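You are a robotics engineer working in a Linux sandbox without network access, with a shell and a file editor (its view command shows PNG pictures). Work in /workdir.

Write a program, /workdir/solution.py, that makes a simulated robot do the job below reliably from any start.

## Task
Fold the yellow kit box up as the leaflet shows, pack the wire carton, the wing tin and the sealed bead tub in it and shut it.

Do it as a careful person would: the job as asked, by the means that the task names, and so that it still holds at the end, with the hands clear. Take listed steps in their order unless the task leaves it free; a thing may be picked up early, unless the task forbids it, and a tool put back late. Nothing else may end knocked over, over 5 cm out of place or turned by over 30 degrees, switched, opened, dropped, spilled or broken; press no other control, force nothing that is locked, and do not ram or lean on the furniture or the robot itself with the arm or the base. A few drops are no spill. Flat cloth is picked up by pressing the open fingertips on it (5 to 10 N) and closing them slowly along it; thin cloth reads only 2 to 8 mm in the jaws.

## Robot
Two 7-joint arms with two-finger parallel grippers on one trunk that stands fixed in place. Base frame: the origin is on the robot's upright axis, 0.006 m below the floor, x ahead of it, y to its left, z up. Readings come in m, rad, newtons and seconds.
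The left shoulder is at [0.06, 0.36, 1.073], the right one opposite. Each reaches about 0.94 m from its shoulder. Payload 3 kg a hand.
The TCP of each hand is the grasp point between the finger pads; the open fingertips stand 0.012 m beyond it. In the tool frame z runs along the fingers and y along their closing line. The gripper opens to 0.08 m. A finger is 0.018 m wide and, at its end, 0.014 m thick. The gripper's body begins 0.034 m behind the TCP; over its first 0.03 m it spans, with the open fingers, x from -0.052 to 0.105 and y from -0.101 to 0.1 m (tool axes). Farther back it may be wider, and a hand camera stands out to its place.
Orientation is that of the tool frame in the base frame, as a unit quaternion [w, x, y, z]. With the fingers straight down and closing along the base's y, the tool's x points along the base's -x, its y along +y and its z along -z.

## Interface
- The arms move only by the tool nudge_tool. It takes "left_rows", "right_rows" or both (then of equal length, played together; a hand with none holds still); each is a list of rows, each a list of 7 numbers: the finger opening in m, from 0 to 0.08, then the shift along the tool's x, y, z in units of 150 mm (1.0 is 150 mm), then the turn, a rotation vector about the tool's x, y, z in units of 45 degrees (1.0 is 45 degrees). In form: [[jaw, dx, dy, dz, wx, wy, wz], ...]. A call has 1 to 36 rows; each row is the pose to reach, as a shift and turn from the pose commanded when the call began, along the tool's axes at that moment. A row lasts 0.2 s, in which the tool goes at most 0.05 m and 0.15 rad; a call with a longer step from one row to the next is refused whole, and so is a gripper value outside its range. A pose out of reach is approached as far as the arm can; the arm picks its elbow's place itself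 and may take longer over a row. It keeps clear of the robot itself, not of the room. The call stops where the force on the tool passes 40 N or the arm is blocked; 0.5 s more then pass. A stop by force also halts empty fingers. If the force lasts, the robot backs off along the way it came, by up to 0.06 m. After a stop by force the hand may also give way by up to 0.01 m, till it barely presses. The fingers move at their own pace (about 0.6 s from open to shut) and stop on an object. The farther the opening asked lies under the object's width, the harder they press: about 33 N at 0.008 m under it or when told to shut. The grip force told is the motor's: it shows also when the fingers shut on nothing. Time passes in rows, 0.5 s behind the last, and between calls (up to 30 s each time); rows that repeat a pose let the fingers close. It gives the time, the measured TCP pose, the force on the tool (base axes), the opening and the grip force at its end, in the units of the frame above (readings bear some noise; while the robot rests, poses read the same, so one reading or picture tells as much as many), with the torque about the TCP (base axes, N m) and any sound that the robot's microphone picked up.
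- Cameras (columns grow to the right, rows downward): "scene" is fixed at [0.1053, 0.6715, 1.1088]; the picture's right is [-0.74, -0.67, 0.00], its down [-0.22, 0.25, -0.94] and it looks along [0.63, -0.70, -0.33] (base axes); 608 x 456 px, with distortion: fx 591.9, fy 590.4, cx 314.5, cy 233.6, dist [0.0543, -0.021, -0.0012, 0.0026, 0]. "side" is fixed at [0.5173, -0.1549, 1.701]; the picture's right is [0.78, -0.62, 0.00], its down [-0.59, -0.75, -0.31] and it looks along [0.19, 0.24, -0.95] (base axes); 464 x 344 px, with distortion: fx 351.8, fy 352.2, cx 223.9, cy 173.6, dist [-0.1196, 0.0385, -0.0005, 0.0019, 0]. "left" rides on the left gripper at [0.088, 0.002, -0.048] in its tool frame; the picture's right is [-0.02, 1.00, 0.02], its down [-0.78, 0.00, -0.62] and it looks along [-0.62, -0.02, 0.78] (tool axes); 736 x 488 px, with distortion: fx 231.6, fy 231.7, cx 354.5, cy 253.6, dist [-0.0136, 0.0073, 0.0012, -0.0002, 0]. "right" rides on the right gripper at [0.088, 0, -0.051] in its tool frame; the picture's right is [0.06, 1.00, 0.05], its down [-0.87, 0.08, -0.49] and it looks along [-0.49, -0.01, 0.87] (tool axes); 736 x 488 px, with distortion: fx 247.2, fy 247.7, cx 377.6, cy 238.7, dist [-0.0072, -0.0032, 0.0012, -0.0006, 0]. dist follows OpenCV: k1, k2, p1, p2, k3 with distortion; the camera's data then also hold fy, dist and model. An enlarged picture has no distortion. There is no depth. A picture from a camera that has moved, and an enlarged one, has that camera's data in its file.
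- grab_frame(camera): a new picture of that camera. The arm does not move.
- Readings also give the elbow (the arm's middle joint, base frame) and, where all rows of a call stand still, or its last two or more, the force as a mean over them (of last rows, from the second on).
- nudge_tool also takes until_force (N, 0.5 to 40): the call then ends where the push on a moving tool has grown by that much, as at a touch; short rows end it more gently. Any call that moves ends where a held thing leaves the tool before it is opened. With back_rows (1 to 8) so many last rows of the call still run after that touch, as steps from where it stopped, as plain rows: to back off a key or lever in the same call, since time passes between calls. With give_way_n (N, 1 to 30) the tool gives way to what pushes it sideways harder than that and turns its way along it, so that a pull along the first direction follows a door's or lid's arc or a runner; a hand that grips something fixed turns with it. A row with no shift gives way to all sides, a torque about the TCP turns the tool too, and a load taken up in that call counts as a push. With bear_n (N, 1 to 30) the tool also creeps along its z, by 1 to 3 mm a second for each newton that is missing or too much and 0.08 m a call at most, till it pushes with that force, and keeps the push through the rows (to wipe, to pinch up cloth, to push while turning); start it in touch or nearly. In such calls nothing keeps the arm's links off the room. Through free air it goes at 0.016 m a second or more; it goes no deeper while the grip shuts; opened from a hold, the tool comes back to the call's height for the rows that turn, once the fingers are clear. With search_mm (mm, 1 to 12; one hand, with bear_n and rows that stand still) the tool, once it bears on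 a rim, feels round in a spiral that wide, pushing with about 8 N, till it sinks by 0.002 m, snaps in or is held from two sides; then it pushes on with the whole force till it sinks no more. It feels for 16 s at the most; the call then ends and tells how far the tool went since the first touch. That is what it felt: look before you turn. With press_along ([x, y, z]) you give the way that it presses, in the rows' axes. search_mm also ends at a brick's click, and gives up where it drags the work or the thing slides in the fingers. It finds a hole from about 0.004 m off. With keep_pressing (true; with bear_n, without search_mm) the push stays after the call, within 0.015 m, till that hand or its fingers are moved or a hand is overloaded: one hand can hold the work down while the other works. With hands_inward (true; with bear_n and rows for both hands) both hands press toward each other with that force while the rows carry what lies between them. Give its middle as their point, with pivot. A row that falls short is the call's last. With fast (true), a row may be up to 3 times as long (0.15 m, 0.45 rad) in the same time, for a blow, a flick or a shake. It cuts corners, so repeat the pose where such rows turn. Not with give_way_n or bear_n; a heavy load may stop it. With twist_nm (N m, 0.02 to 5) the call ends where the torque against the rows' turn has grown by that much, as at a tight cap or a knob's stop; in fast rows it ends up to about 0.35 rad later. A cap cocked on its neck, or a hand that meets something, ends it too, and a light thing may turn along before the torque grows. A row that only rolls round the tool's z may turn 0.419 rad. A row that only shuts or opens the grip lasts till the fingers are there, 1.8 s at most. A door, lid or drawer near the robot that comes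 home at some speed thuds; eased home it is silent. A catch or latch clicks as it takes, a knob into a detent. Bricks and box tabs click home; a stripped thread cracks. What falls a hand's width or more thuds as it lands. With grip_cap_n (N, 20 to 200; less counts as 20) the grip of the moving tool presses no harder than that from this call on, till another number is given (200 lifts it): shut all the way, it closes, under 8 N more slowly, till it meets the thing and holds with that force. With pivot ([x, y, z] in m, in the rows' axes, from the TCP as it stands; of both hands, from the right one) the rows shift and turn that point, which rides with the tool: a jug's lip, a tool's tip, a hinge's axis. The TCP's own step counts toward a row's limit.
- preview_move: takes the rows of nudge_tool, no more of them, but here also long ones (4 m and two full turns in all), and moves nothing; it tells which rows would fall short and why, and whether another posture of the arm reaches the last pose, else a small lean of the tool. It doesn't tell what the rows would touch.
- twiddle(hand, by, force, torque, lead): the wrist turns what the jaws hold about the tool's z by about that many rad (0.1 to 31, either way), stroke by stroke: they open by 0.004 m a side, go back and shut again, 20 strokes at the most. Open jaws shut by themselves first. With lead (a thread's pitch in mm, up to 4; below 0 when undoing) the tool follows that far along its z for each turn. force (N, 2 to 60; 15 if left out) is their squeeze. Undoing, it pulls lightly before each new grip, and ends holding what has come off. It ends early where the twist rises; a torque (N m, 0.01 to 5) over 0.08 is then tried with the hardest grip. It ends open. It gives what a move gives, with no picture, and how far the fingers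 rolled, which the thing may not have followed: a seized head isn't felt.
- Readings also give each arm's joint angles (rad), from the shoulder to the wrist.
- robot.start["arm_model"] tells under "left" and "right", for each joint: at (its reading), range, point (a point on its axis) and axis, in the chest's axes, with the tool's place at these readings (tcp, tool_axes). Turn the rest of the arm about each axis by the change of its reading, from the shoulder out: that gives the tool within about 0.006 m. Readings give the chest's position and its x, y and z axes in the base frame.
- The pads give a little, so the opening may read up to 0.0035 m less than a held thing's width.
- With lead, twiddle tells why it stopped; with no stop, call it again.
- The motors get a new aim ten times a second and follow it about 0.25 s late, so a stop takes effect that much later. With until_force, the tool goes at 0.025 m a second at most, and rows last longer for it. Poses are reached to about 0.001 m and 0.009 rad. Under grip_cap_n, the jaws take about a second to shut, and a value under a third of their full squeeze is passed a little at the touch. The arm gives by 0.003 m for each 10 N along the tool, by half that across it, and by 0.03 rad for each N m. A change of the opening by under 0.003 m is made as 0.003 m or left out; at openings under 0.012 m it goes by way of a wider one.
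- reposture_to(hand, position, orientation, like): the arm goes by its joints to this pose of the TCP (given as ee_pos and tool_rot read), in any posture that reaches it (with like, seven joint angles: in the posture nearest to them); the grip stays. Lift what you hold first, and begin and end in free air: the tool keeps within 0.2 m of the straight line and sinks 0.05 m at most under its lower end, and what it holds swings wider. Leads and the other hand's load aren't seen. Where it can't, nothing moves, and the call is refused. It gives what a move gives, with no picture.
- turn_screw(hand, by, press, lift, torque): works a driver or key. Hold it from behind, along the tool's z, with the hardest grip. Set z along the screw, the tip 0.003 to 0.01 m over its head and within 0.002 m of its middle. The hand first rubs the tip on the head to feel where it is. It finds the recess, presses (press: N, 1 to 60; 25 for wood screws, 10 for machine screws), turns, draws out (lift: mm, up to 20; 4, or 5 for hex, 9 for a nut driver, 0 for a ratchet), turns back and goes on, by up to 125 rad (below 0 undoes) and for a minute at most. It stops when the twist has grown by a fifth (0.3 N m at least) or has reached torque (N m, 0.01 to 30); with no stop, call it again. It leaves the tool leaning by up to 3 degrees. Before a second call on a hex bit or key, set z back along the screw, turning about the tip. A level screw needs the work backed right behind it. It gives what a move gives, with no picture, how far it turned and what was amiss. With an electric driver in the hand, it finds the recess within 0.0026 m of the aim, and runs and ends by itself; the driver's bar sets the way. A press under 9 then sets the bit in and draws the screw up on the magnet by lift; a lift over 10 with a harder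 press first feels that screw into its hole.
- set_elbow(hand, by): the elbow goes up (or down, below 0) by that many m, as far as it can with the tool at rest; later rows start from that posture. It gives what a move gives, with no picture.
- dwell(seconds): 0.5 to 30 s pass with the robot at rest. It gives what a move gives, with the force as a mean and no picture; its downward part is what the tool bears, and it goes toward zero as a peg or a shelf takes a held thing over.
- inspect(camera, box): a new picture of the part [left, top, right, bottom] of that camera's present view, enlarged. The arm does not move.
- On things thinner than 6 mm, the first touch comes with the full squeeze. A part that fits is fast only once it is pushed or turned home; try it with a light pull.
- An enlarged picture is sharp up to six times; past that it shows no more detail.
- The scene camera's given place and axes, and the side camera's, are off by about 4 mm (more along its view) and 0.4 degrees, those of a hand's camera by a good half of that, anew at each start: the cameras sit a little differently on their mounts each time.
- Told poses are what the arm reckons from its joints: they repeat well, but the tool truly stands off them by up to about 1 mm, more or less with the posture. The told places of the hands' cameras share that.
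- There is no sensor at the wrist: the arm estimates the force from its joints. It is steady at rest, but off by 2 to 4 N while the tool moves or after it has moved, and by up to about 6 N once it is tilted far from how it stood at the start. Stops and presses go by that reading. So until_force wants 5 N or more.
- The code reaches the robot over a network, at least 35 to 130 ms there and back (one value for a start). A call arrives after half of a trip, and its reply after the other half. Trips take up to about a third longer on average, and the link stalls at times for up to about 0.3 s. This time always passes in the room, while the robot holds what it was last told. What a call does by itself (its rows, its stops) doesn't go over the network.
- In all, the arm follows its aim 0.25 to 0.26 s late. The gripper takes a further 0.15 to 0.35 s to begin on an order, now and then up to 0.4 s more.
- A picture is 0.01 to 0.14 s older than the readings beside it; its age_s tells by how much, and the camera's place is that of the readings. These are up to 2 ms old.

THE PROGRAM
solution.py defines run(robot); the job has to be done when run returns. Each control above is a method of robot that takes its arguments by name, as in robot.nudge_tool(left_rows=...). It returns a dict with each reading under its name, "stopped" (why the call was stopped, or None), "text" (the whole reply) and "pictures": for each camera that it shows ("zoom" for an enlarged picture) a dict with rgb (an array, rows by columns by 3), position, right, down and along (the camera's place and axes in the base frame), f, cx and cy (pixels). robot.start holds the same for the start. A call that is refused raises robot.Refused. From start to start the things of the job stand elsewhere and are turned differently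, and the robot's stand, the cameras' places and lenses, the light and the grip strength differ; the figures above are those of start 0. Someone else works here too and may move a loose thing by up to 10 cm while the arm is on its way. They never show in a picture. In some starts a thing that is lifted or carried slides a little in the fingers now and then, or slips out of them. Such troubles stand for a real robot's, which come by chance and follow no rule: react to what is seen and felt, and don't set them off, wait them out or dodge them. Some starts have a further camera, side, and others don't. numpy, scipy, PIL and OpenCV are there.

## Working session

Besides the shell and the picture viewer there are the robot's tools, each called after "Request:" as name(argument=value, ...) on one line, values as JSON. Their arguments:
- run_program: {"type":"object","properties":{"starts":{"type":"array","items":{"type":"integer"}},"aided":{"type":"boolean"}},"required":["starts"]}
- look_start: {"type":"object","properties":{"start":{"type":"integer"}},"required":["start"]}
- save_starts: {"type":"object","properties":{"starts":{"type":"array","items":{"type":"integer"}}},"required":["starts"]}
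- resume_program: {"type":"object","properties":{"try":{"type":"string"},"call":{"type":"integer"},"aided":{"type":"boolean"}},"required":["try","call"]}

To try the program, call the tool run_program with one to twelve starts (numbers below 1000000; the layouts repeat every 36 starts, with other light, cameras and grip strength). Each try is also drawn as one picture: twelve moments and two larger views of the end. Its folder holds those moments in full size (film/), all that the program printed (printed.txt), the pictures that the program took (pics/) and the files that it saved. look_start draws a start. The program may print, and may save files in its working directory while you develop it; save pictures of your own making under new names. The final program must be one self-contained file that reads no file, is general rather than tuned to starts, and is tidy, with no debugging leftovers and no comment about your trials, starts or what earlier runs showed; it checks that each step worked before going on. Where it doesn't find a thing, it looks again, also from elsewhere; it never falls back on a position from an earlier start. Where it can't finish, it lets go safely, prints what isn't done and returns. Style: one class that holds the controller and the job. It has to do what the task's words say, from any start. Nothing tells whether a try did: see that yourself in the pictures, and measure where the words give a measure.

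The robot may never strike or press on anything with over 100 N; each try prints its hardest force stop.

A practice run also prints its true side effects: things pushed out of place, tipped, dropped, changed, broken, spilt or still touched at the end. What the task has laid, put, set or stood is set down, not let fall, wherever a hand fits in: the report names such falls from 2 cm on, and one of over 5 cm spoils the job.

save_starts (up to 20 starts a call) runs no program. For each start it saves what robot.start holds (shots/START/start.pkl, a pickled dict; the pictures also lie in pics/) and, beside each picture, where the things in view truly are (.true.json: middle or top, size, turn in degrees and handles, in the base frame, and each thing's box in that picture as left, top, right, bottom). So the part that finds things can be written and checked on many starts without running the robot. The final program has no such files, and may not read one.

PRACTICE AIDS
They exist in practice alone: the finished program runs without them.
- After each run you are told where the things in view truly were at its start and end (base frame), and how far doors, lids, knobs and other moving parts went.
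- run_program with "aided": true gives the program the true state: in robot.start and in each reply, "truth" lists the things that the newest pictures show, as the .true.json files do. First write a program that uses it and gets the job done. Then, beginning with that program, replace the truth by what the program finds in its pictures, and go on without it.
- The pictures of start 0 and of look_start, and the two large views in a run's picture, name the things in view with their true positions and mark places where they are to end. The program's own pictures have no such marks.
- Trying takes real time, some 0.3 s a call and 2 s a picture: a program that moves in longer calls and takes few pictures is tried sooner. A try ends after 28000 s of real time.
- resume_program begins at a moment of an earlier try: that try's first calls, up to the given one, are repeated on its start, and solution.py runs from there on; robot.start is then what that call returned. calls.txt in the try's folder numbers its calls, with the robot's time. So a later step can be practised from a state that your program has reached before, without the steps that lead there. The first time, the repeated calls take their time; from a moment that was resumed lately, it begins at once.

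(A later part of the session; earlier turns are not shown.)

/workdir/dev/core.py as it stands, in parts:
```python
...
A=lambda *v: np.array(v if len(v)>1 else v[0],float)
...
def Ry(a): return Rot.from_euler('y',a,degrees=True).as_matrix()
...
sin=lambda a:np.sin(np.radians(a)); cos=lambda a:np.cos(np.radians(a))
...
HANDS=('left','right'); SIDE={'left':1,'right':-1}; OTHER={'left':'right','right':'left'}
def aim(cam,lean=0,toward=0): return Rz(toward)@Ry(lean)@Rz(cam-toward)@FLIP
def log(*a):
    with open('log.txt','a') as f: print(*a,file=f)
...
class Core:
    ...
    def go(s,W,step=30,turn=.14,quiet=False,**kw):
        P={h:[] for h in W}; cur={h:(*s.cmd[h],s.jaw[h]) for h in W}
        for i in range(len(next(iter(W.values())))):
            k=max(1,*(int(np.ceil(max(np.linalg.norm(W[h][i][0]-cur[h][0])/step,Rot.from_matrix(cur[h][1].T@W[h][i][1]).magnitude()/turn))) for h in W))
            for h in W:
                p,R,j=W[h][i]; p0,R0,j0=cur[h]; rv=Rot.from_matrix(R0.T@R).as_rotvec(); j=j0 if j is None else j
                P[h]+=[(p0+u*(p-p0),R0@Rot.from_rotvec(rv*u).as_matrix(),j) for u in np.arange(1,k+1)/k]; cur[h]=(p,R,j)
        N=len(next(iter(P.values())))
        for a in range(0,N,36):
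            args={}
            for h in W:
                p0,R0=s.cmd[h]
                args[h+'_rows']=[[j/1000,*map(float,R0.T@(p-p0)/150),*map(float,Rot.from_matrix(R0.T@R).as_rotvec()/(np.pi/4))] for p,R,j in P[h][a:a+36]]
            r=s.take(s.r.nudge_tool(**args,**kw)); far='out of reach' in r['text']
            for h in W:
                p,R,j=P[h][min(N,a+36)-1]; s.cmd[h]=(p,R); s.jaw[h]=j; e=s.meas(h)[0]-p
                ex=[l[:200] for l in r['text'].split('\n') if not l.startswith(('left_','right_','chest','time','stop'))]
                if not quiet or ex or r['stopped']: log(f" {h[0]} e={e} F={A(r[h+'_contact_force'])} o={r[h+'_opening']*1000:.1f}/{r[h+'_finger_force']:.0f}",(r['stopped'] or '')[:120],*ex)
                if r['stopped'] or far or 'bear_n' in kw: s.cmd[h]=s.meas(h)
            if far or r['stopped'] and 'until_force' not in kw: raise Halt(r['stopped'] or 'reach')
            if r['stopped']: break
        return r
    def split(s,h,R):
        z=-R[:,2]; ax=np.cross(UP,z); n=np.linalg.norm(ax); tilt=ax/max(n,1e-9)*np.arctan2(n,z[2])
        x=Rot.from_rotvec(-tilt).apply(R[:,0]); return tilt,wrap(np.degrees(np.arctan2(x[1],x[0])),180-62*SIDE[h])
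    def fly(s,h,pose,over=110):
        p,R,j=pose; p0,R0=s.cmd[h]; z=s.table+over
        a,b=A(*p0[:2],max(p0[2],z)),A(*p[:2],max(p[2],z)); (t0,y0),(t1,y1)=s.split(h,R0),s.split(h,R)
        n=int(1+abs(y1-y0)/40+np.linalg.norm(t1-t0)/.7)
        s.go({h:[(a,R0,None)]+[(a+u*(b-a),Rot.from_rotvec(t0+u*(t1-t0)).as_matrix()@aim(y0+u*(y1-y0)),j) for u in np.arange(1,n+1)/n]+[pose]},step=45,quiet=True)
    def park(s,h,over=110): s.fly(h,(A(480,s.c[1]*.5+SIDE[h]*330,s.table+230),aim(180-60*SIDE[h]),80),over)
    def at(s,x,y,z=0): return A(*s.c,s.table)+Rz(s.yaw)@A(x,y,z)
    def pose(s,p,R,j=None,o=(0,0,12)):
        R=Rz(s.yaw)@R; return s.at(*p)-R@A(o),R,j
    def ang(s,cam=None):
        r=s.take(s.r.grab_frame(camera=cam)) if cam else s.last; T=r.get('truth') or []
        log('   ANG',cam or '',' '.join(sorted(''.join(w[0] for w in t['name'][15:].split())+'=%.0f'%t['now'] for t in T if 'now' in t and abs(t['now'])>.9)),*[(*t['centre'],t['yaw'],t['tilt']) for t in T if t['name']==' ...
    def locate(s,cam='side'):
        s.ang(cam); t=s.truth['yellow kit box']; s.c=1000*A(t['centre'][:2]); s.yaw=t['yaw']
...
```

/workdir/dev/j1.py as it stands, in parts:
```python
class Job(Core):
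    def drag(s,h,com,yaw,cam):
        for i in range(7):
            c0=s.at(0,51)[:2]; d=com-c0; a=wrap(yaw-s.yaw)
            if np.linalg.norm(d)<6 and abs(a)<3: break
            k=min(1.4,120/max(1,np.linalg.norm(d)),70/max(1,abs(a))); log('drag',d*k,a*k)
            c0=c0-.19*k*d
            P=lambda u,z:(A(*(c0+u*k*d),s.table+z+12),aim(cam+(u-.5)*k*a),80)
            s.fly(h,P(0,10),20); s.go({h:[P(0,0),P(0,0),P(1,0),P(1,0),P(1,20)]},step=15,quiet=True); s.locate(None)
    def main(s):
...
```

Request:
run_program(starts=[16], aided=true)

```text
start 16: the program ran to its end; ended at 12 s after 10 calls; force stops 1, the hardest at 40 N; side effects: none; picture: runs/019_start16/film.png
truly, at the start (base frame, m): yellow kit box middle [0.682, 0.075, 0.747], turned -1.0 degrees; wire carton middle [0.741, -0.137, 0.754], turned 63.0 degrees; yellow kit box inside top [0.682, 0.077, 0.749], turned -1.0 degrees; wing tin middle [0.661, -0.159, 0.754], turned 122.0 degrees; sealed bead tub middle [0.562, -0.139, 0.756], turned 136.0 degrees; round punch middle [0.571, -0.302, 0.774], turned -73.0 degrees; round punch middle [0.612, -0.29, 0.774], turned -73.0 degrees; round punch middle [0.654, -0.277, 0.774], turned -73.0 degrees; yellow kit box left back ear middle [0.585, 0.171, 0.747], turned to 0.0 degrees (shut 90.0, open 0.0); yellow kit box left lid wing middle [0.597, 0.263, 0.747], turned to 0.0 degrees (shut 90.0, open 0.0); round punch middle [0.695, -0.265, 0.774], turned -73.0 degrees; guide plate middle [0.609, -0.454, 0.753], turned -91.0 degrees; punch stand middle [0.674, -0.271, 0.753], turned -73.0 degrees; round punch middle [0.736, -0.253, 0.774], turned -73.0 degrees; cutter die middle [0.721, -0.437, 0.771], turned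 -97.0 degrees; yellow kit box left side middle [0.582, 0.077, 0.747], turned to -0.0 degrees (shut 90.0, open 0.0)
truly, at the end (base frame, m): yellow kit box middle [0.608, 0.112, 0.747], turned -5.0 degrees; wire carton middle [0.741, -0.137, 0.754], turned 63.0 degrees; yellow kit box inside top [0.608, 0.114, 0.749], turned -5.0 degrees; wing tin middle [0.661, -0.159, 0.754], turned 122.0 degrees; sealed bead tub middle [0.562, -0.139, 0.756], turned 136.0 degrees; yellow kit box back wall middle [0.616, 0.206, 0.747], turned to -0.0 degrees (shut 90.0, open 0.0); yellow kit box right back ear middle [0.715, 0.197, 0.747], turned to 0.0 degrees (shut 90.0, open 0.0); yellow kit box right side middle [0.707, 0.103, 0.747], turned to 0.0 degrees (shut 90.0, open 0.0); yellow kit box left back ear middle [0.518, 0.214, 0.747], turned to 0.0 degrees (shut 90.0, open 0.0); yellow kit box left side middle [0.509, 0.121, 0.747], turned to 0.0 degrees (shut 90.0, open 0.0); yellow kit box lid middle [0.624, 0.295, 0.747], turned to 0.0 degrees (shut 90.0, open 0.0); yellow kit box front wall middle [0.6, 0.018, 0.747], turned to 0.0 degrees (shut 90.0, open 0.0); yellow kit box right lid wing middle [0.713, 0.29, 0.747], turned to 0.0 degrees (shut 90.0, open 0.0); yellow kit box left lid wing middle [0.536, 0.305, 0.747], turned to 0.0 degrees (shut 90.0, open 0.0); yellow kit box wall top middle [0.597, -0.008, 0.747], turned to 0.0 degrees (shut 90.0, open 0.0); yellow kit box right front ear middle [0.698, 0.007, 0.747], turned to 0.0 degrees (shut 90.0, open 0.0)
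truly, parts that move: yellow kit box left back ear turns from 90 (shut) to 0 (open) degrees: 0 at the start, 0 to 0 on the way, 0 at the end; yellow kit box left lid wing turns from 90 (shut) to 0 (open) degrees: 0 at the start, 0 to 0 on the way, 0 at the end; yellow kit box left side turns from 90 (shut) to 0 (open) degrees: -0 at the start, -0 to -0 on the way, 0 at the end; yellow kit box lid turns from 90 (shut) to 0 (open) degrees: 0 at the start, 0 to 0 on the way, 0 at the end; yellow kit box back wall turns from 90 (shut) to 0 (open) degrees: -0 at the start, -0 to -0 on the way, -0 at the end; yellow kit box right side turns from 90 (shut) to 0 (open) degrees: -0 at the start, -0 to -0 on the way, 0 at the end; yellow kit box right back ear turns from 90 (shut) to 0 (open) degrees: 0 at the start, 0 to 0 on the way, 0 at the end; yellow kit box front wall turns from 90 (shut) to 0 (open) degrees: -0 at the start, -0 to -0 on the way, 0 at the end
```

```bash
cd /workdir && dev/L 100 200
```

```text
runs/019_start16 09:50:58
   ANG side  (0.682, 0.075, 0.747, -1.0, 0)
 r e=[-0.1  0.4 -0.2] F=[-0.9 -0.9  1. ] o=79.9/0  right joints allow a turn about the tool's z of: [3.665, -2.793]
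drag [-106.    56.3] -11.507969905540113
 l e=[-0.8  0.3 -1. ] F=[ 0.2  2.1 -0.2] o=79.9/0  left joints allow a turn about the tool's z of: [4.538, -2.094]
 l e=[-0.5  0.2 -0.2] F=[ 1.   0.  -0.5] o=79.9/0  left joints allow a turn about the tool's z of: [4.538, -2.443]
   ANG   (0.608, 0.112, 0.747, -5.0, 0)
drag [-17.4  10.1] -7.0
 l e=[-0.2  0.2  0. ] F=[ 1.  -0.6  0.3] o=79.9/0  left joints allow a turn about the tool's z of: [4.712, -2.269]
 l e=[ 17.2  -9.8 -16.9] F=[-0.8  0.2  4.4] o=79.9/0 stopped in row 3 (left hand): the force on the tool passed its limit at 40 N (the readings are from after the stop); the left joints allow a turn a
HALT stopped in row 3 (left hand): the force on the tool passed its limit at 40 N (the readings are from after the stop); the commanded pose is now the measured one
   ANG scene  (0.608, 0.112, 0.747, -5.0, 0)
   ANG side  (0.608, 0.112, 0.747, -5.0, 0)
   ANG left  (0.608, 0.112, 0.747, -5.0, 0)
   ANG right  (0.608, 0.112, 0.747, -5.0, 0)
```

```bash
cd /workdir && python3 - <<'E'
s=open('dev/core.py').read()
s=s.replace("'chest','time','stop')","'chest','time','stop','left joints','right joints')")
open('dev/core.py','w').write(s)
s=open('dev/j1.py').read()
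s=s.replace("[P(0,0),P(0,0),P(1,0)","[P(0,7),P(0,4.5),P(0,2),P(0,0),P(0,0),P(1,0)")
open('dev/j1.py','w').write(s)
E
cat dev/core.py dev/j1.py > solution.py
```

```text
(no output)
```

Request:
run_program(starts=[16], aided=true)

```text
start 16: the program ran to its end; ended at 67 s after 28 calls; force stops 1, the hardest at 40 N; side effects: none; picture: runs/020_start16/film.png
truly, at the start (base frame, m): yellow kit box middle [0.682, 0.075, 0.747], turned -1.0 degrees; wire carton middle [0.741, -0.137, 0.754], turned 63.0 degrees; yellow kit box inside top [0.682, 0.077, 0.749], turned -1.0 degrees; wing tin middle [0.661, -0.159, 0.754], turned 122.0 degrees; sealed bead tub middle [0.562, -0.139, 0.756], turned 136.0 degrees; round punch middle [0.571, -0.302, 0.774], turned -73.0 degrees; round punch middle [0.612, -0.29, 0.774], turned -73.0 degrees; round punch middle [0.654, -0.277, 0.774], turned -73.0 degrees; yellow kit box left back ear middle [0.585, 0.171, 0.747], turned to 0.0 degrees (shut 90.0, open 0.0); yellow kit box left lid wing middle [0.597, 0.263, 0.747], turned to 0.0 degrees (shut 90.0, open 0.0); round punch middle [0.695, -0.265, 0.774], turned -73.0 degrees; guide plate middle [0.609, -0.454, 0.753], turned -91.0 degrees; punch stand middle [0.674, -0.271, 0.753], turned -73.0 degrees; round punch middle [0.736, -0.253, 0.774], turned -73.0 degrees; cutter die middle [0.721, -0.437, 0.771], turned -97.0 degrees; yellow kit box left side middle [0.582, 0.077, 0.747], turned to -0.0 degrees (shut 90.0, open 0.0)
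truly, at the end (base frame, m): yellow kit box middle [0.495, 0.091, 0.747], turned -79.0 degrees; wire carton middle [0.741, -0.137, 0.754], turned 63.0 degrees; yellow kit box inside top [0.497, 0.092, 0.749], turned -79.0 degrees; wing tin middle [0.661, -0.159, 0.754], turned 122.0 degrees; sealed bead tub middle [0.562, -0.139, 0.756], turned 136.0 degrees; yellow kit box back wall middle [0.588, 0.109, 0.747], turned to -0.0 degrees (shut 90.0, open 0.0); yellow kit box right back ear middle [0.606, 0.012, 0.747], turned to 0.1 degrees (shut 90.0, open 0.0); yellow kit box right side middle [0.514, -0.006, 0.747], turned to 0.1 degrees (shut 90.0, open 0.0); yellow kit box left back ear middle [0.568, 0.206, 0.747], turned to 0.1 degrees (shut 90.0, open 0.0); yellow kit box left side middle [0.476, 0.189, 0.747], turned to 0.0 degrees (shut 90.0, open 0.0); yellow kit box lid middle [0.675, 0.126, 0.747], turned to 0.0 degrees (shut 90.0, open 0.0); yellow kit box front wall middle [0.403, 0.074, 0.747], turned to -0.3 degrees (shut 90.0, open 0.0); yellow kit box right lid wing middle [0.695, 0.039, 0.747], turned to 0.0 degrees (shut 90.0, open 0.0); yellow kit box left lid wing middle [0.661, 0.214, 0.747], turned to 0.1 degrees (shut 90.0, open 0.0); yellow kit box wall top middle [0.377, 0.069, 0.747], turned to 0.0 degrees (shut 90.0, open 0.0); yellow kit box right front ear middle [0.419, -0.024, 0.747], turned to 0.0 degrees (shut 90.0, open 0.0)
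truly, parts that move: yellow kit box left back ear turns from 90 (shut) to 0 (open) degrees: 0 at the start, 0 to 0.1 on the way, 0.1 at the end; yellow kit box left lid wing turns from 90 (shut) to 0 (open) degrees: 0 at the start, 0 to 0.1 on the way, 0.1 at the end; yellow kit box left side turns from 90 (shut) to 0 (open) degrees: -0 at the start, -0 to -0 on the way, 0 at the end; yellow kit box lid turns from 90 (shut) to 0 (open) degrees: 0 at the start, 0 to 0 on the way, 0 at the end; yellow kit box back wall turns from 90 (shut) to 0 (open) degrees: -0 at the start, -0 to -0 on the way, -0 at the end; yellow kit box right side turns from 90 (shut) to 0 (open) degrees: -0 at the start, -0 to 0.1 on the way, 0.1 at the end; yellow kit box right back ear turns from 90 (shut) to 0 (open) degrees: 0 at the start, 0 to 0.1 on the way, 0.1 at the end; yellow kit box front wall turns from 90 (shut) to 0 (open) degrees: -0 at the start, -0.3 to -0 on the way, -0.3 at the end
```

```bash
cd /workdir && dev/L 100 200
```

```text
runs/020_start16 09:52:03
   ANG side  (0.682, 0.075, 0.747, -1.0, 0)
drag [-106.    56.3] -11.507969905540113
   ANG   (0.605, 0.114, 0.747, -5.0, 0)
drag [-13.2   7.3] -7.0
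   ANG   (0.595, 0.119, 0.747, -7.0, 0)
drag [-1.7  0.5] -4.199999999999999
   ANG   (0.594, 0.119, 0.747, -8.0, 0)
drag [-43.6 -16.6] -70.0
   ANG   (0.55, 0.118, 0.747, -19.0, 0)
drag [-16.4 -16. ] -70.0
   ANG   (0.522, 0.118, 0.747, -30.0, 0)
drag [  2.9 -14.2] -70.0
   ANG   (0.503, 0.121, 0.747, -41.0, 0)
drag [ 19.  -13.3] -68.6
   ANG   (0.494, 0.125, 0.747, -51.0, 0)
drag [22.9 -9.9] -54.599999999999994
   ANG   (0.493, 0.129, 0.747, -58.0, 0)
drag [19.2 -8.4] -44.8
   ANG   (0.489, 0.132, 0.747, -65.0, 0)
drag [20.7 -5. ] -35.0
   ANG   (0.494, 0.136, 0.747, -71.0, 0)
drag [  10.9 -101.6] -26.599999999999998
 l e=[ -2.8  25.4 -17. ] F=[-0.1  0.1  0.2] o=79.9/0 stopped in row 12 (left hand): the force on the tool passed its limit at 40 N (the readings are from after the stop); th
HALT stopped in row 12 (left hand): the force on the tool passed its limit at 40 N (the readings are from after the stop); the commanded pose is now the measured one
   ANG scene  (0.495, 0.091, 0.747, -79.0, 0)
   ANG side  (0.495, 0.091, 0.747, -79.0, 0)
   ANG left  (0.495, 0.091, 0.747, -79.0, 0)
   ANG right  (0.495, 0.091, 0.747, -79.0, 0)
```

```bash
cd /workdir
cat > dev/j2.py <<'E'
class Job(Core):
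    def drag(s,h,com):
        for i in range(7):
            d=com-s.at(0,51)[:2]
            if np.linalg.norm(d)<6: break
            d*=min(1.55,95/np.linalg.norm(d)); log('drag',d)
            c0=s.at(0,3)[:2]-d/2
            P=lambda u,z:(A(*(c0+u*d),s.table+z+12),aim(120),0)
            s.fly(h,P(0,10),20); s.go({h:[P(0,7),P(0,4.5),P(0,2),P(0,0),P(0,0),P(1,0),P(1,0),P(1,20)]},step=15,quiet=True); s.locate(None)
    def main(s):
        s.park('right')
        s.drag('left',A(560,170))
        s.locate()
        def G(a,r=38,j=0.,y=40,dx=0,dg=20):
            return s.pose((-76.5-r*cos(a)+dx,y,1.5+r*sin(a)),Ry(a-90)@aim(90,dg,90),j,(0,0,0))
        s.fly('left',G(40,38,80,dx=-15)); s.go({'left':[G(40,38,80)]}); s.ang('scene'); s.go({'left':[G(40)]}); s.ang('scene'); a0=40
        for a,wait in ((100,0),(100,0),(100,30),(116,0),(116,30),(122,0)):
            s.go({'left':[G(u) for u in list(range(a0,a,8))+[a]]}); log('fold',a,wait); s.ang(); a0=56
            if wait: s.wait(wait)
            s.go({'left':[G(u) for u in list(range(a,55,-8))+[55]]+[G(55,j=40)]*6},quiet=True); s.ang()
            s.go({'left':[G(55)]},quiet=True)
E
cat dev/core.py dev/j2.py > solution.py
```

```text
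(no output)
```

Request:
run_program(starts=[16], aided=true)

```text
start 16: the program ran to its end; ended at 25 s after 14 calls; force stops 0; side effects: none; picture: runs/021_start16/film.png
truly, at the start (base frame, m): yellow kit box middle [0.682, 0.075, 0.747], turned -1.0 degrees; wire carton middle [0.741, -0.137, 0.754], turned 63.0 degrees; yellow kit box inside top [0.682, 0.077, 0.749], turned -1.0 degrees; wing tin middle [0.661, -0.159, 0.754], turned 122.0 degrees; sealed bead tub middle [0.562, -0.139, 0.756], turned 136.0 degrees; round punch middle [0.571, -0.302, 0.774], turned -73.0 degrees; round punch middle [0.612, -0.29, 0.774], turned -73.0 degrees; round punch middle [0.654, -0.277, 0.774], turned -73.0 degrees; yellow kit box left back ear middle [0.585, 0.171, 0.747], turned to 0.0 degrees (shut 90.0, open 0.0); yellow kit box left lid wing middle [0.597, 0.263, 0.747], turned to 0.0 degrees (shut 90.0, open 0.0); round punch middle [0.695, -0.265, 0.774], turned -73.0 degrees; guide plate middle [0.609, -0.454, 0.753], turned -91.0 degrees; punch stand middle [0.674, -0.271, 0.753], turned -73.0 degrees; round punch middle [0.736, -0.253, 0.774], turned -73.0 degrees; cutter die middle [0.721, -0.437, 0.771], turned -97.0 degrees; yellow kit box left side middle [0.582, 0.077, 0.747], turned to -0.0 degrees (shut 90.0, open 0.0)
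truly, at the end (base frame, m): yellow kit box middle [0.555, 0.118, 0.747], turned -11.0 degrees; wire carton middle [0.741, -0.137, 0.754], turned 63.0 degrees; yellow kit box inside top [0.556, 0.12, 0.749], turned -11.0 degrees; wing tin middle [0.661, -0.159, 0.754], turned 122.0 degrees; sealed bead tub middle [0.562, -0.139, 0.756], turned 136.0 degrees; yellow kit box left side middle [0.458, 0.136, 0.747], turned to 0.0 degrees (shut 90.0, open 0.0); yellow kit box left back ear middle [0.475, 0.228, 0.747], turned to 0.1 degrees (shut 90.0, open 0.0); yellow kit box back wall middle [0.573, 0.211, 0.747], turned to 0.0 degrees (shut 90.0, open 0.0); yellow kit box left front ear middle [0.44, 0.041, 0.747], turned to 0.0 degrees (shut 90.0, open 0.0); yellow kit box left lid wing middle [0.502, 0.317, 0.747], turned to 0.0 degrees (shut 90.0, open 0.0); yellow kit box front wall middle [0.538, 0.025, 0.747], turned to 0.0 degrees (shut 90.0, open 0.0); yellow kit box lid middle [0.589, 0.298, 0.747], turned to -0.0 degrees (shut 90.0, open 0.0); yellow kit box wall top middle [0.533, 0.0, 0.747], turned to 0.0 degrees (shut 90.0, open 0.0); round punch middle [0.571, -0.302, 0.774], turned -73.0 degrees; yellow kit box inner wall middle [0.528, -0.025, 0.747], turned to 0.0 degrees (shut 90.0, open 0.0); yellow kit box right side middle [0.653, 0.1, 0.747], turned to 0.0 degrees (shut 90.0, open 0.0)
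truly, parts that move: yellow kit box left back ear turns from 90 (shut) to 0 (open) degrees: 0 at the start, 0 to 0.1 on the way, 0.1 at the end; yellow kit box left lid wing turns from 90 (shut) to 0 (open) degrees: 0 at the start, 0 to 0 on the way, 0 at the end; yellow kit box left side turns from 90 (shut) to 0 (open) degrees: -0 at the start, -0 to -0 on the way, 0 at the end; yellow kit box lid turns from 90 (shut) to 0 (open) degrees: 0 at the start, 0 to 0 on the way, -0 at the end; yellow kit box back wall turns from 90 (shut) to 0 (open) degrees: -0 at the start, -0 to -0 on the way, 0 at the end; yellow kit box right side turns from 90 (shut) to 0 (open) degrees: -0 at the start, -0 to -0 on the way, 0 at the end; yellow kit box front wall turns from 90 (shut) to 0 (open) degrees: -0 at the start, -0 to -0 on the way, 0 at the end; yellow kit box right front ear turns from 90 (shut) to 0 (open) degrees: -0 at the start, -0 to -0 on the way, 0 at the end
```

```bash
cd /workdir && dev/L 100 200
```

```text
runs/021_start16 09:53:08
   ANG side  (0.682, 0.075, 0.747, -1.0, 0)
drag [-89.4  32. ]
   ANG   (0.603, 0.105, 0.747, -6.0, 0)
drag [-74.9  22.1]
   ANG   (0.537, 0.126, 0.747, -12.0, 0)
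drag [19.2 -9.1]
   ANG   (0.555, 0.118, 0.747, -11.0, 0)
   ANG side  (0.555, 0.118, 0.747, -11.0, 0)
 l e=[ 1.3  0.8 11.7] F=[-0.7  0.2  2.4] o=79.6/0  left hand out of reach, approached as far as the arm can: row 16 (row 16: joint 5, 7 at its end (1 is at the shoulder); short by 0.012 m and 0.017 ra
HALT reach
   ANG scene  (0.555, 0.118, 0.747, -11.0, 0)
   ANG side  (0.555, 0.118, 0.747, -11.0, 0)
   ANG left  (0.555, 0.118, 0.747, -11.0, 0)
   ANG right  (0.555, 0.118, 0.747, -11.0, 0)
```

```bash
cd /workdir && python3 - <<'E'
s=open('dev/core.py').read()
s=s.replace('''    def fly(s,h,pose,over=110):
''','''    def check(s,h,path):
        p0,R0=s.cmd[h]
        T=s.r.preview_move(**{h+'_rows':[[.03,*map(float,R0.T@(p-p0)/150),*map(float,Rot.from_matrix(R0.T@R).as_rotvec()/(np.pi/4))] for p,R,j in path]})['text']; s.why=T
        return '.' if 'every row' in T else 'B' if "robot's body" in T else 'S' if 'stretched' in T else 'O' if 'other arm' in T else T.split('joint ')[1][0] if 'joint ' in T else 'x'
    def fly(s,h,pose,over=110): s.go({h:s.route(h,pose,over)},step=45,quiet=True)
    def route(s,h,pose,over=110):
''')
s=s.replace("s.go({h:[(a,R0,None)]+[(a+u*(b-a),Rot.from_rotvec(t0+u*(t1-t0)).as_matrix()@aim(y0+u*(y1-y0)),j) for u in np.arange(1,n+1)/n]+[pose]},step=45,quiet=True)","return [(a,R0,None)]+[(a+u*(b-a),Rot.from_rotvec(t0+u*(t1-t0)).as_matrix()@aim(y0+u*(y1-y0)),j) for u in np.arange(1,n+1)/n]+[pose]")
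open('dev/core.py','w').write(s)
E
cat > dev/j3.py <<'E'
class Job(Core):
    def main(s):
        s.fly('left',(A(450,480,980),aim(120),80)); s.fly('right',(A(450,-480,980),aim(240),80))
        for h in HANDS:
          g=SIDE[h]
          for x in(520,560,630):
            for yf in(-70,120,330):
              out=[]
              for yaw in(-10,10,30):
                s.c=A(x,yf); s.yaw=yaw
                for dg in(0,15,30):
                  for a0 in(20,35,50):
                    G=lambda a,r=38,dx=0:s.pose((-76.5-r*cos(a)+dx,40,1.5+r*sin(a)),Ry(a-90)@aim(90*g,dg,90*g),0,(0,0,0))
                    out.append(s.check(h,s.route(h,G(a0,dx=-10))+[G(a) for a in(a0,65,90,105,120)]))
                  out.append(' ')
                out.append('| ')
              log(h[0],x,'%4d'%yf,''.join(out))
E
cat dev/core.py dev/j3.py > solution.py
```

```text
(no output)
```

Request:
run_program(starts=[16], aided=true)

```text
start 16: the program ran to its end; ended at 66 s after 493 calls; force stops 0; side effects: none; picture: runs/022_start16/film.png
truly, at the start (base frame, m): yellow kit box middle [0.682, 0.075, 0.747], turned -1.0 degrees; wire carton middle [0.741, -0.137, 0.754], turned 63.0 degrees; yellow kit box inside top [0.682, 0.077, 0.749], turned -1.0 degrees; wing tin middle [0.661, -0.159, 0.754], turned 122.0 degrees; sealed bead tub middle [0.562, -0.139, 0.756], turned 136.0 degrees; round punch middle [0.571, -0.302, 0.774], turned -73.0 degrees; round punch middle [0.612, -0.29, 0.774], turned -73.0 degrees; round punch middle [0.654, -0.277, 0.774], turned -73.0 degrees; yellow kit box left back ear middle [0.585, 0.171, 0.747], turned to 0.0 degrees (shut 90.0, open 0.0); yellow kit box left lid wing middle [0.597, 0.263, 0.747],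 turned to 0.0 degrees (shut 90.0, open 0.0); round punch middle [0.695, -0.265, 0.774], turned -73.0 degrees; guide plate middle [0.609, -0.454, 0.753], turned -91.0 degrees; punch stand middle [0.674, -0.271, 0.753], turned -73.0 degrees; round punch middle [0.736, -0.253, 0.774], turned -73.0 degrees; cutter die middle [0.721, -0.437, 0.771], turned -97.0 degrees; yellow kit box left side middle [0.582, 0.077, 0.747], turned to -0.0 degrees (shut 90.0, open 0.0)
truly, at the end (base frame, m): yellow kit box middle [0.682, 0.075, 0.747], turned -1.0 degrees; wire carton middle [0.741, -0.137, 0.754], turned 63.0 degrees; yellow kit box inside top [0.682, 0.077, 0.749], turned -1.0 degrees; wing tin middle [0.661, -0.159, 0.754], turned 122.0 degrees; sealed bead tub middle [0.562, -0.139, 0.756], turned 136.0 degrees; guide plate middle [0.609, -0.454, 0.753], turned -91.0 degrees; round punch middle [0.571, -0.302, 0.774], turned -73.0 degrees; round punch middle [0.612, -0.29, 0.774], turned -73.0 degrees; yellow kit box left lid wing middle [0.597, 0.263, 0.747], turned to 0.0 degrees (shut 90.0, open 0.0); round punch middle [0.654, -0.277, 0.774], turned -73.0 degrees; cutter die middle [0.721, -0.437, 0.771], turned -97.0 degrees; yellow kit box lid flap middle [0.688, 0.343, 0.747], turned to 0.0 degrees (shut 90.0, open 0.0); punch stand middle [0.674, -0.271, 0.753], turned -73.0 degrees; round punch middle [0.695, -0.265, 0.774], turned -73.0 degrees; yellow kit box lid middle [0.686, 0.258, 0.747], turned to 0.0 degrees (shut 90.0, open 0.0); yellow kit box left back ear middle [0.585, 0.171, 0.747], turned to 0.0 degrees (shut 90.0, open 0.0)
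truly, parts that move: yellow kit box left back ear turns from 90 (shut) to 0 (open) degrees: 0 at the start, 0 to 0 on the way, 0 at the end; yellow kit box left lid wing turns from 90 (shut) to 0 (open) degrees: 0 at the start, 0 to 0 on the way, 0 at the end; yellow kit box left side turns from 90 (shut) to 0 (open) degrees: -0 at the start, -0 to -0 on the way, -0 at the end; yellow kit box lid flap turns from 90 (shut) to 0 (open) degrees: 0 at the start, 0 to 0 on the way, 0 at the end; yellow kit box lid turns from 90 (shut) to 0 (open) degrees: 0 at the start, 0 to 0 on the way, 0 at the end
```

```bash
cd /workdir && dev/L 100 200
```

```text
runs/022_start16 09:55:48
   ANG side  (0.682, 0.075, 0.747, -1.0, 0)
l 520  -70 ... B.. 55. | ... ... 5.. | ... ... ... | 
l 520  120 1.. 55. 45. | ... 55. 555 | ... ... ... | 
l 520  330 44. 44. ... | B5. 44. 44. | ... 45. B45 | 
l 560  -70 ... 1.. 25. | ... ... 1.. | ... ... ... | 
l 560  120 1.. 55. 5.. | ... ... 555 | ... ... ... | 
l 560  330 22. 2.. ... | 5.. 55. 45. | ... ... 555 | 
l 630  -70 ... 1.. 55. | ... ... 1.. | ... ... ... | 
l 630  120 1.. 52. 5.. | ... ... 55. | ... ... ... | 
l 630  330 22. 2.. ... | 1.. 52. 2.. | ... ... 55. | 
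r 520  -70 ... ... 1.. | 5.. 2B. 55. | 52. 55. 5.. | 
r 520  120 ... ... 6.. | ... 5.. B1. | 1.. 21. 5.. | 
r 520  330 SSS BSS B.. | BSS 33S 2SS | S3S 2SS 5SS | 
r 560  -70 ... ... 1.. | ... 21. 55. | 52. 55. 5.. | 
r 560  120 ... ... 6.. | ... 1.. 1B. | 1.. 51. 5.. | 
r 560  330 SSS 3SS 3SS | 3SS 3SS 2SS | SSS 2SS 5SS | 
r 630  -70 ... ... 11. | ... 22. 55. | 55. 5.. ... | 
r 630  120 S.. ... ... | 3.. 2.. 22. | 1.. 51. 5.. | 
r 630  330 SSS 2SS 3SS | SSS 3SS 2SS | 6SS 2SS 5SS | 
   ANG scene  (0.682, 0.075, 0.747, -1.0, 0)
   ANG side  (0.682, 0.075, 0.747, -1.0, 0)
   ANG left  (0.682, 0.075, 0.747, -1.0, 0)
   ANG right  (0.682, 0.075, 0.747, -1.0, 0)
```

```bash
cd /workdir && cat runs/021_start16/calls.txt | head -11 | tail -4; sed -i "s/^        s.park('right')/        pass/; /s.drag('left',A(560,170))/d; s/dx=0,dg=20/dx=0,dg=0/" dev/j2.py && cat dev/core.py dev/j2.py > solution.py
```

```text
8 17.4 s nudge_tool
9 17.5 s grab_frame
10 24.0 s nudge_tool
11 24.2 s grab_frame
```

Request:
resume_program(try="021_start16", call=8, aided=true)

```text
start 16: the program ran to its end; ended at 29 s after 12 calls; force stops 0; side effects: none; picture: runs/023_start16/film.png
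truly, at the start (base frame, m): yellow kit box middle [0.682, 0.075, 0.747], turned -1.0 degrees; wire carton middle [0.741, -0.137, 0.754], turned 63.0 degrees; yellow kit box inside top [0.682, 0.077, 0.749], turned -1.0 degrees; wing tin middle [0.661, -0.159, 0.754], turned 122.0 degrees; sealed bead tub middle [0.562, -0.139, 0.756], turned 136.0 degrees; round punch middle [0.571, -0.302, 0.774], turned -73.0 degrees; round punch middle [0.612, -0.29, 0.774], turned -73.0 degrees; round punch middle [0.654, -0.277, 0.774], turned -73.0 degrees; yellow kit box left back ear middle [0.585, 0.171, 0.747], turned to 0.0 degrees (shut 90.0, open 0.0); yellow kit box left lid wing middle [0.597, 0.263, 0.747], turned to 0.0 degrees (shut 90.0, open 0.0); round punch middle [0.695, -0.265, 0.774], turned -73.0 degrees; guide plate middle [0.609, -0.454, 0.753], turned -91.0 degrees; punch stand middle [0.674, -0.271, 0.753], turned -73.0 degrees; round punch middle [0.736, -0.253, 0.774], turned -73.0 degrees; cutter die middle [0.721, -0.437, 0.771], turned -97.0 degrees; yellow kit box left side middle [0.582, 0.077, 0.747], turned to -0.0 degrees (shut 90.0, open 0.0)
truly, at the end (base frame, m): yellow kit box middle [0.597, 0.111, 0.747], turned -11.0 degrees; wire carton middle [0.741, -0.137, 0.754], turned 63.0 degrees; yellow kit box inside top [0.597, 0.112, 0.749], turned -11.0 degrees; wing tin middle [0.661, -0.159, 0.754], turned 122.0 degrees; sealed bead tub middle [0.562, -0.139, 0.756], turned 136.0 degrees; yellow kit box left side middle [0.5, 0.13, 0.751], turned to 9.2 degrees (shut 90.0, open 0.0); yellow kit box left back ear middle [0.518, 0.222, 0.751], turned to 0.0 degrees (shut 90.0, open 0.0); yellow kit box back wall middle [0.615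, 0.203, 0.747], turned to -0.1 degrees (shut 90.0, open 0.0); yellow kit box left front ear middle [0.481, 0.035, 0.751], turned to -0.0 degrees (shut 90.0, open 0.0); yellow kit box left lid wing middle [0.545, 0.31, 0.747], turned to 0.0 degrees (shut 90.0, open 0.0); yellow kit box front wall middle [0.579, 0.018, 0.747], turned to 0.3 degrees (shut 90.0, open 0.0); yellow kit box lid middle [0.632, 0.29, 0.747], turned to 0.1 degrees (shut 90.0, open 0.0); yellow kit box wall top middle [0.574, -0.007, 0.747], turned to -0.0 degrees (shut 90.0, open 0.0); yellow kit box inner wall middle [0.569, -0.032, 0.747], turned to -0.0 degrees (shut 90.0, open 0.0); yellow kit box right side middle [0.694, 0.092, 0.748], turned to 1.4 degrees (shut 90.0, open 0.0); round punch middle [0.571, -0.302, 0.774], turned -73.0 degrees
truly, parts that move: yellow kit box left back ear turns from 90 (shut) to 0 (open) degrees: 0 at the start, 0 to 0.1 on the way, 0 at the end; yellow kit box left lid wing turns from 90 (shut) to 0 (open) degrees: 0 at the start, 0 to 0 on the way, 0 at the end; yellow kit box left side turns from 90 (shut) to 0 (open) degrees: -0 at the start, -0 to 14.4 on the way, 9.2 at the end; yellow kit box lid turns from 90 (shut) to 0 (open) degrees: 0 at the start, 0 to 0.1 on the way, 0.1 at the end; yellow kit box back wall turns from 90 (shut) to 0 (open) degrees: -0 at the start, -0.1 to 0.3 on the way, -0.1 at the end; yellow kit box right side turns from 90 (shut) to 0 (open) degrees: -0 at the start, -0 to 1.4 on the way, 1.4 at the end; yellow kit box front wall turns from 90 (shut) to 0 (open) degrees: -0 at the start, -0 to 0.3 on the way, 0.3 at the end; yellow kit box right front ear turns from 90 (shut) to 0 (open) degrees: -0 at the start, -0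 to -0 on the way, 0 at the end
```

```bash
cd /workdir && dev/L 100 200
```

```text
runs/023_start16 09:56:31
   ANG side  (0.555, 0.118, 0.747, -11.0, 0)
   ANG side  (0.555, 0.118, 0.747, -11.0, 0)
 l e=[ 0.1 -0.3  0.3] F=[1.  1.8 1.7] o=79.6/0 
   ANG scene  (0.555, 0.118, 0.747, -11.0, 0)
 l e=[ 0.3 -0.3  0.5] F=[1.4 2.1 2. ] o=3.4/42 
   ANG scene ls=14 rs=1 (0.574, 0.115, 0.751, -11.0, 2)
 l e=[-3.2  0.4  0.2] F=[-0.5  0.3 -0.4] o=0.0/33 stopped in row 8 (left hand): the held thing left the tool; the commanded pose is now the measured one
HALT stopped in row 8 (left hand): the held thing left the tool; the commanded pose is now the measured one
   ANG scene ls=9 rs=1 (0.597, 0.111, 0.747, -11.0, 0)
   ANG side ls=9 rs=1 (0.597, 0.111, 0.747, -11.0, 0)
   ANG left ls=9 rs=1 (0.597, 0.111, 0.747, -11.0, 0)
   ANG right ls=9 rs=1 (0.597, 0.111, 0.747, -11.0, 0)
```

```bash
cd /workdir && python3 - <<'E'
s=open('dev/j2.py').read()
s=s.replace("s.fly('left',G(40,38,80,dx=-15)); s.go({'left':[G(40,38,80)]}); s.ang('scene'); s.go({'left':[G(40)]}); s.ang('scene'); a0=40","s.fly('left',G(18,35,44,dx=-32)); s.go({'left':[G(18,35,44)]}); s.ang('scene'); s.go({'left':[G(18)]}); s.ang('scene'); a0=18").replace("r=38,j","r=35,j")
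open('dev/j2.py','w').write(s)
E
cat dev/core.py dev/j2.py > solution.py
```

```text
(no output)
```

Request:
resume_program(try="021_start16", call=8, aided=true)

```text
start 16: the program ran to its end; ended at 29 s after 12 calls; force stops 0; side effects: kit box left side is still touched; picture: runs/024_start16/film.png
truly, at the start (base frame, m): yellow kit box middle [0.682, 0.075, 0.747], turned -1.0 degrees; wire carton middle [0.741, -0.137, 0.754], turned 63.0 degrees; yellow kit box inside top [0.682, 0.077, 0.749], turned -1.0 degrees; wing tin middle [0.661, -0.159, 0.754], turned 122.0 degrees; sealed bead tub middle [0.562, -0.139, 0.756], turned 136.0 degrees; round punch middle [0.571, -0.302, 0.774], turned -73.0 degrees; round punch middle [0.612, -0.29, 0.774], turned -73.0 degrees; round punch middle [0.654, -0.277, 0.774], turned -73.0 degrees; yellow kit box left back ear middle [0.585, 0.171, 0.747], turned to 0.0 degrees (shut 90.0, open 0.0); yellow kit box left lid wing middle [0.597, 0.263, 0.747], turned to 0.0 degrees (shut 90.0, open 0.0); round punch middle [0.695, -0.265, 0.774], turned -73.0 degrees; guide plate middle [0.609, -0.454, 0.753], turned -91.0 degrees; punch stand middle [0.674, -0.271, 0.753], turned -73.0 degrees; round punch middle [0.736, -0.253, 0.774], turned -73.0 degrees; cutter die middle [0.721, -0.437, 0.771], turned -97.0 degrees; yellow kit box left side middle [0.582, 0.077, 0.747], turned to -0.0 degrees (shut 90.0, open 0.0)
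truly, at the end (base frame, m): yellow kit box middle [0.555, 0.118, 0.747], turned -11.0 degrees; wire carton middle [0.741, -0.137, 0.754], turned 63.0 degrees; yellow kit box inside top [0.556, 0.119, 0.749], turned -11.0 degrees; wing tin middle [0.661, -0.159, 0.754], turned 122.0 degrees; sealed bead tub middle [0.562, -0.139, 0.756], turned 136.0 degrees; yellow kit box left side middle [0.479, 0.132, 0.77], turned to 87.6 degrees (shut 90.0, open 0.0); yellow kit box left back ear middle [0.497, 0.224, 0.769], turned to 0.1 degrees (shut 90.0, open 0.0); yellow kit box back wall middle [0.573, 0.21, 0.747], turned to 0.0 degrees (shut 90.0, open 0.0); yellow kit box left front ear middle [0.461, 0.037, 0.77], turned to 0.0 degrees (shut 90.0, open 0.0); yellow kit box left lid wing middle [0.503, 0.317, 0.747], turned to 0.0 degrees (shut 90.0, open 0.0); yellow kit box front wall middle [0.538, 0.025, 0.747], turned to 0.2 degrees (shut 90.0, open 0.0); yellow kit box lid middle [0.59, 0.298, 0.747], turned to -0.0 degrees (shut 90.0, open 0.0); yellow kit box wall top middle [0.533, 0.0, 0.747], turned to 0.0 degrees (shut 90.0, open 0.0); yellow kit box right side middle [0.653, 0.099, 0.748], turned to 1.1 degrees (shut 90.0, open 0.0); yellow kit box right back ear middle [0.67, 0.191, 0.748], turned to 0.1 degrees (shut 90.0, open 0.0); yellow kit box inner wall middle [0.528, -0.025, 0.748], turned to 0.0 degrees (shut 90.0, open 0.0)
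truly, parts that move: yellow kit box left back ear turns from 90 (shut) to 0 (open) degrees: 0 at the start, 0 to 0.1 on the way, 0.1 at the end; yellow kit box left lid wing turns from 90 (shut) to 0 (open) degrees: 0 at the start, 0 to 0 on the way, 0 at the end; yellow kit box left side turns from 90 (shut) to 0 (open) degrees: -0 at the start, -0 to 87.8 on the way, 87.6 at the end; yellow kit box back wall turns from 90 (shut) to 0 (open) degrees: 0 at the start, 0 to 0.1 on the way, 0 at the end; yellow kit box front wall turns from 90 (shut) to 0 (open) degrees: 0 at the start, 0 to 0.2 on the way, 0.2 at the end; yellow kit box right side turns from 90 (shut) to 0 (open) degrees: 0 at the start, 0 to 1.3 on the way, 1.1 at the end; yellow kit box wall top turns from 90 (shut) to 0 (open) degrees: 0 at the start, 0 to 0 on the way, 0 at the end; yellow kit box left front ear turns from 90 (shut) to 0 (open) degrees: 0 at the start, 0 to 0 on the way, 0 at the end
```

```bash
cd /workdir && dev/L 100 200
```

```text
runs/024_start16 09:57:22
   ANG side  (0.555, 0.118, 0.747, -11.0, 0)
   ANG side  (0.555, 0.118, 0.747, -11.0, 0)
 l e=[0.5 0.1 0.8] F=[-0.4  2.3  4.1] o=43.9/0 
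   ANG scene  (0.555, 0.118, 0.747, -11.0, 0)
 l e=[ 0.5 -0.   1. ] F=[0.  1.8 4.7] o=2.7/42 
   ANG scene ls=16 rs=1 (0.557, 0.117, 0.748, -11.0, 1)
 l e=[-7.8  1.7  2.2] F=[-1.6  0.7  5.1] o=2.7/42  left hand out of reach, approached as far as the arm can: row 11 (row 11: joint 5, 6 at its end (1 is at the shoulder); short by 0.007 m and 0.175 ra
HALT reach
   ANG scene ls=88 rs=1 (0.555, 0.118, 0.747, -11.0, 0)
   ANG side ls=88 rs=1 (0.555, 0.118, 0.747, -11.0, 0)
   ANG left ls=88 rs=1 (0.555, 0.118, 0.747, -11.0, 0)
   ANG right ls=88 rs=1 (0.555, 0.118, 0.747, -11.0, 0)
```

```bash
cd /workdir && tail -7 runs/024_start16/calls.txt; cat > dev/j4.py <<'E'
class Job(Core):
    def main(s):
        def G(a,r=35,j=0.,y=40,dx=0,dg=0):
            return s.pose((-76.5-r*cos(a)+dx,y,1.5+r*sin(a)),Ry(a-90)@aim(90,dg,90),j,(0,0,0))
        log(s.last['left_joint angles'])
        for a,wait in ((84,0),(84,0),(84,0),(84,30),(84,60)):
            s.go({'left':[G(u) for u in (70,77,a)]},quiet=True); log('fold',a,wait); s.ang()
            for i in range(wait//30): s.wait(30)
            s.go({'left':[G(u) for u in (77,70,62,55)]},quiet=True); s.go({'left':[G(55,j=40)]*6},quiet=True); s.ang()
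            s.go({'left':[G(55)]},quiet=True)
E
cat dev/core.py dev/j4.py > solution.py
```

```text
14 25.0 s nudge_tool
15 25.1 s grab_frame
16 27.9 s nudge_tool
17 28.1 s grab_frame
18 28.2 s grab_frame
19 28.3 s grab_frame
20 28.4 s grab_frame
```

Request:
resume_program(try="024_start16", call=16, aided=true)

```text
start 16: the program ran to its end; ended at 158 s after 28 calls; force stops 0; side effects: kit box left side is still touched; picture: runs/025_start16/film.png
truly, at the start (base frame, m): yellow kit box middle [0.682, 0.075, 0.747], turned -1.0 degrees; wire carton middle [0.741, -0.137, 0.754], turned 63.0 degrees; yellow kit box inside top [0.682, 0.077, 0.749], turned -1.0 degrees; wing tin middle [0.661, -0.159, 0.754], turned 122.0 degrees; sealed bead tub middle [0.562, -0.139, 0.756], turned 136.0 degrees; round punch middle [0.571, -0.302, 0.774], turned -73.0 degrees; round punch middle [0.612, -0.29, 0.774], turned -73.0 degrees; round punch middle [0.654, -0.277, 0.774], turned -73.0 degrees; yellow kit box left back ear middle [0.585, 0.171, 0.747], turned to 0.0 degrees (shut 90.0, open 0.0); yellow kit box left lid wing middle [0.597, 0.263, 0.747], turned to 0.0 degrees (shut 90.0, open 0.0); round punch middle [0.695, -0.265, 0.774], turned -73.0 degrees; guide plate middle [0.609, -0.454, 0.753], turned -91.0 degrees; punch stand middle [0.674, -0.271, 0.753], turned -73.0 degrees; round punch middle [0.736, -0.253, 0.774], turned -73.0 degrees; cutter die middle [0.721, -0.437, 0.771], turned -97.0 degrees; yellow kit box left side middle [0.582, 0.077, 0.747], turned to -0.0 degrees (shut 90.0, open 0.0)
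truly, at the end (base frame, m): yellow kit box middle [0.556, 0.124, 0.748], turned -11.0 degrees; wire carton middle [0.741, -0.137, 0.754], turned 63.0 degrees; yellow kit box inside top [0.557, 0.125, 0.75], turned -11.0 degrees; wing tin middle [0.661, -0.159, 0.754], turned 122.0 degrees; sealed bead tub middle [0.562, -0.139, 0.756], turned 136.0 degrees; yellow kit box left side middle [0.468, 0.14, 0.765], turned to 55.5 degrees (shut 90.0, open 0.0); yellow kit box left back ear middle [0.486, 0.232, 0.765], turned to 0.1 degrees (shut 90.0, open 0.0); yellow kit box back wall middle [0.574, 0.216, 0.749], turned to -0.1 degrees (shut 90.0, open 0.0); yellow kit box left front ear middle [0.45, 0.045, 0.764], turned to 0.0 degrees (shut 90.0, open 0.0); yellow kit box left lid wing middle [0.503, 0.323, 0.747], turned to 0.5 degrees (shut 90.0, open 0.0); yellow kit box front wall middle [0.539, 0.031, 0.748], turned to 0.2 degrees (shut 90.0, open 0.0); yellow kit box lid middle [0.59, 0.304, 0.749], turned to 0.0 degrees (shut 90.0, open 0.0); yellow kit box wall top middle [0.534, 0.006, 0.748], turned to 0.1 degrees (shut 90.0, open 0.0); yellow kit box right side middle [0.654, 0.105, 0.751], turned to 0.4 degrees (shut 90.0, open 0.0); yellow kit box inner wall middle [0.53, -0.019, 0.748], turned to 0.1 degrees (shut 90.0, open 0.0); yellow kit box right back ear middle [0.671, 0.197, 0.751], turned to 0.6 degrees (shut 90.0, open 0.0)
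truly, parts that move: yellow kit box left back ear turns from 90 (shut) to 0 (open) degrees: 0 at the start, 0 to 0.1 on the way, 0.1 at the end; yellow kit box left lid wing turns from 90 (shut) to 0 (open) degrees: 0 at the start, 0 to 0.5 on the way, 0.5 at the end; yellow kit box left side turns from 90 (shut) to 0 (open) degrees: -0 at the start, -0 to 90 on the way, 55.5 at the end; yellow kit box back wall turns from 90 (shut) to 0 (open) degrees: 0 at the start, -0.1 to 0.1 on the way, -0.1 at the end; yellow kit box front wall turns from 90 (shut) to 0 (open) degrees: 0 at the start, 0 to 0.2 on the way, 0.2 at the end; yellow kit box right side turns from 90 (shut) to 0 (open) degrees: 0 at the start, 0 to 1.3 on the way, 0.4 at the end; yellow kit box wall top turns from 90 (shut) to 0 (open) degrees: 0 at the start, 0 to 0.1 on the way, 0.1 at the end; yellow kit box left front ear turns from 90 (shut) to 0 (open) degrees: 0 at the start, 0 to 0 on the way, 0 at the end
```

```bash
cd /workdir && dev/L 100 200
```

```text
runs/025_start16 10:00:15
   ANG side ls=88 rs=1 (0.555, 0.118, 0.747, -11.0, 0)
[0.597, 0.696, -0.255, 1.874, -2.848, -0.574, 1.536]
fold 84 0
   ANG  ls=84 rs=1 (0.556, 0.118, 0.747, -11.0, 0)
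   ANG  ls=44 rs=1 (0.557, 0.117, 0.747, -11.0, 0)
fold 84 0
   ANG  ls=85 rs=1 (0.556, 0.119, 0.749, -11.0, 2)
   ANG  ls=45 (0.558, 0.12, 0.747, -10.0, 0)
fold 84 0
   ANG  ls=88 (0.556, 0.12, 0.751, -11.0, 4)
   ANG  ls=47 (0.558, 0.122, 0.747, -9.0, 0)
fold 84 30
   ANG  ls=90 (0.556, 0.123, 0.753, -10.0, 6)
   ANG  ls=52 (0.559, 0.125, 0.747, -9.0, 0)
fold 84 60
   ANG  ls=90 (0.556, 0.124, 0.754, -11.0, 7)
   ANG  ls=52 (0.558, 0.125, 0.747, -10.0, 0)
   ANG scene ls=56 (0.556, 0.124, 0.748, -11.0, 1)
   ANG side ls=56 (0.556, 0.124, 0.748, -11.0, 1)
   ANG left ls=56 (0.556, 0.124, 0.748, -11.0, 1)
   ANG right ls=56 (0.556, 0.124, 0.748, -11.0, 1)
```

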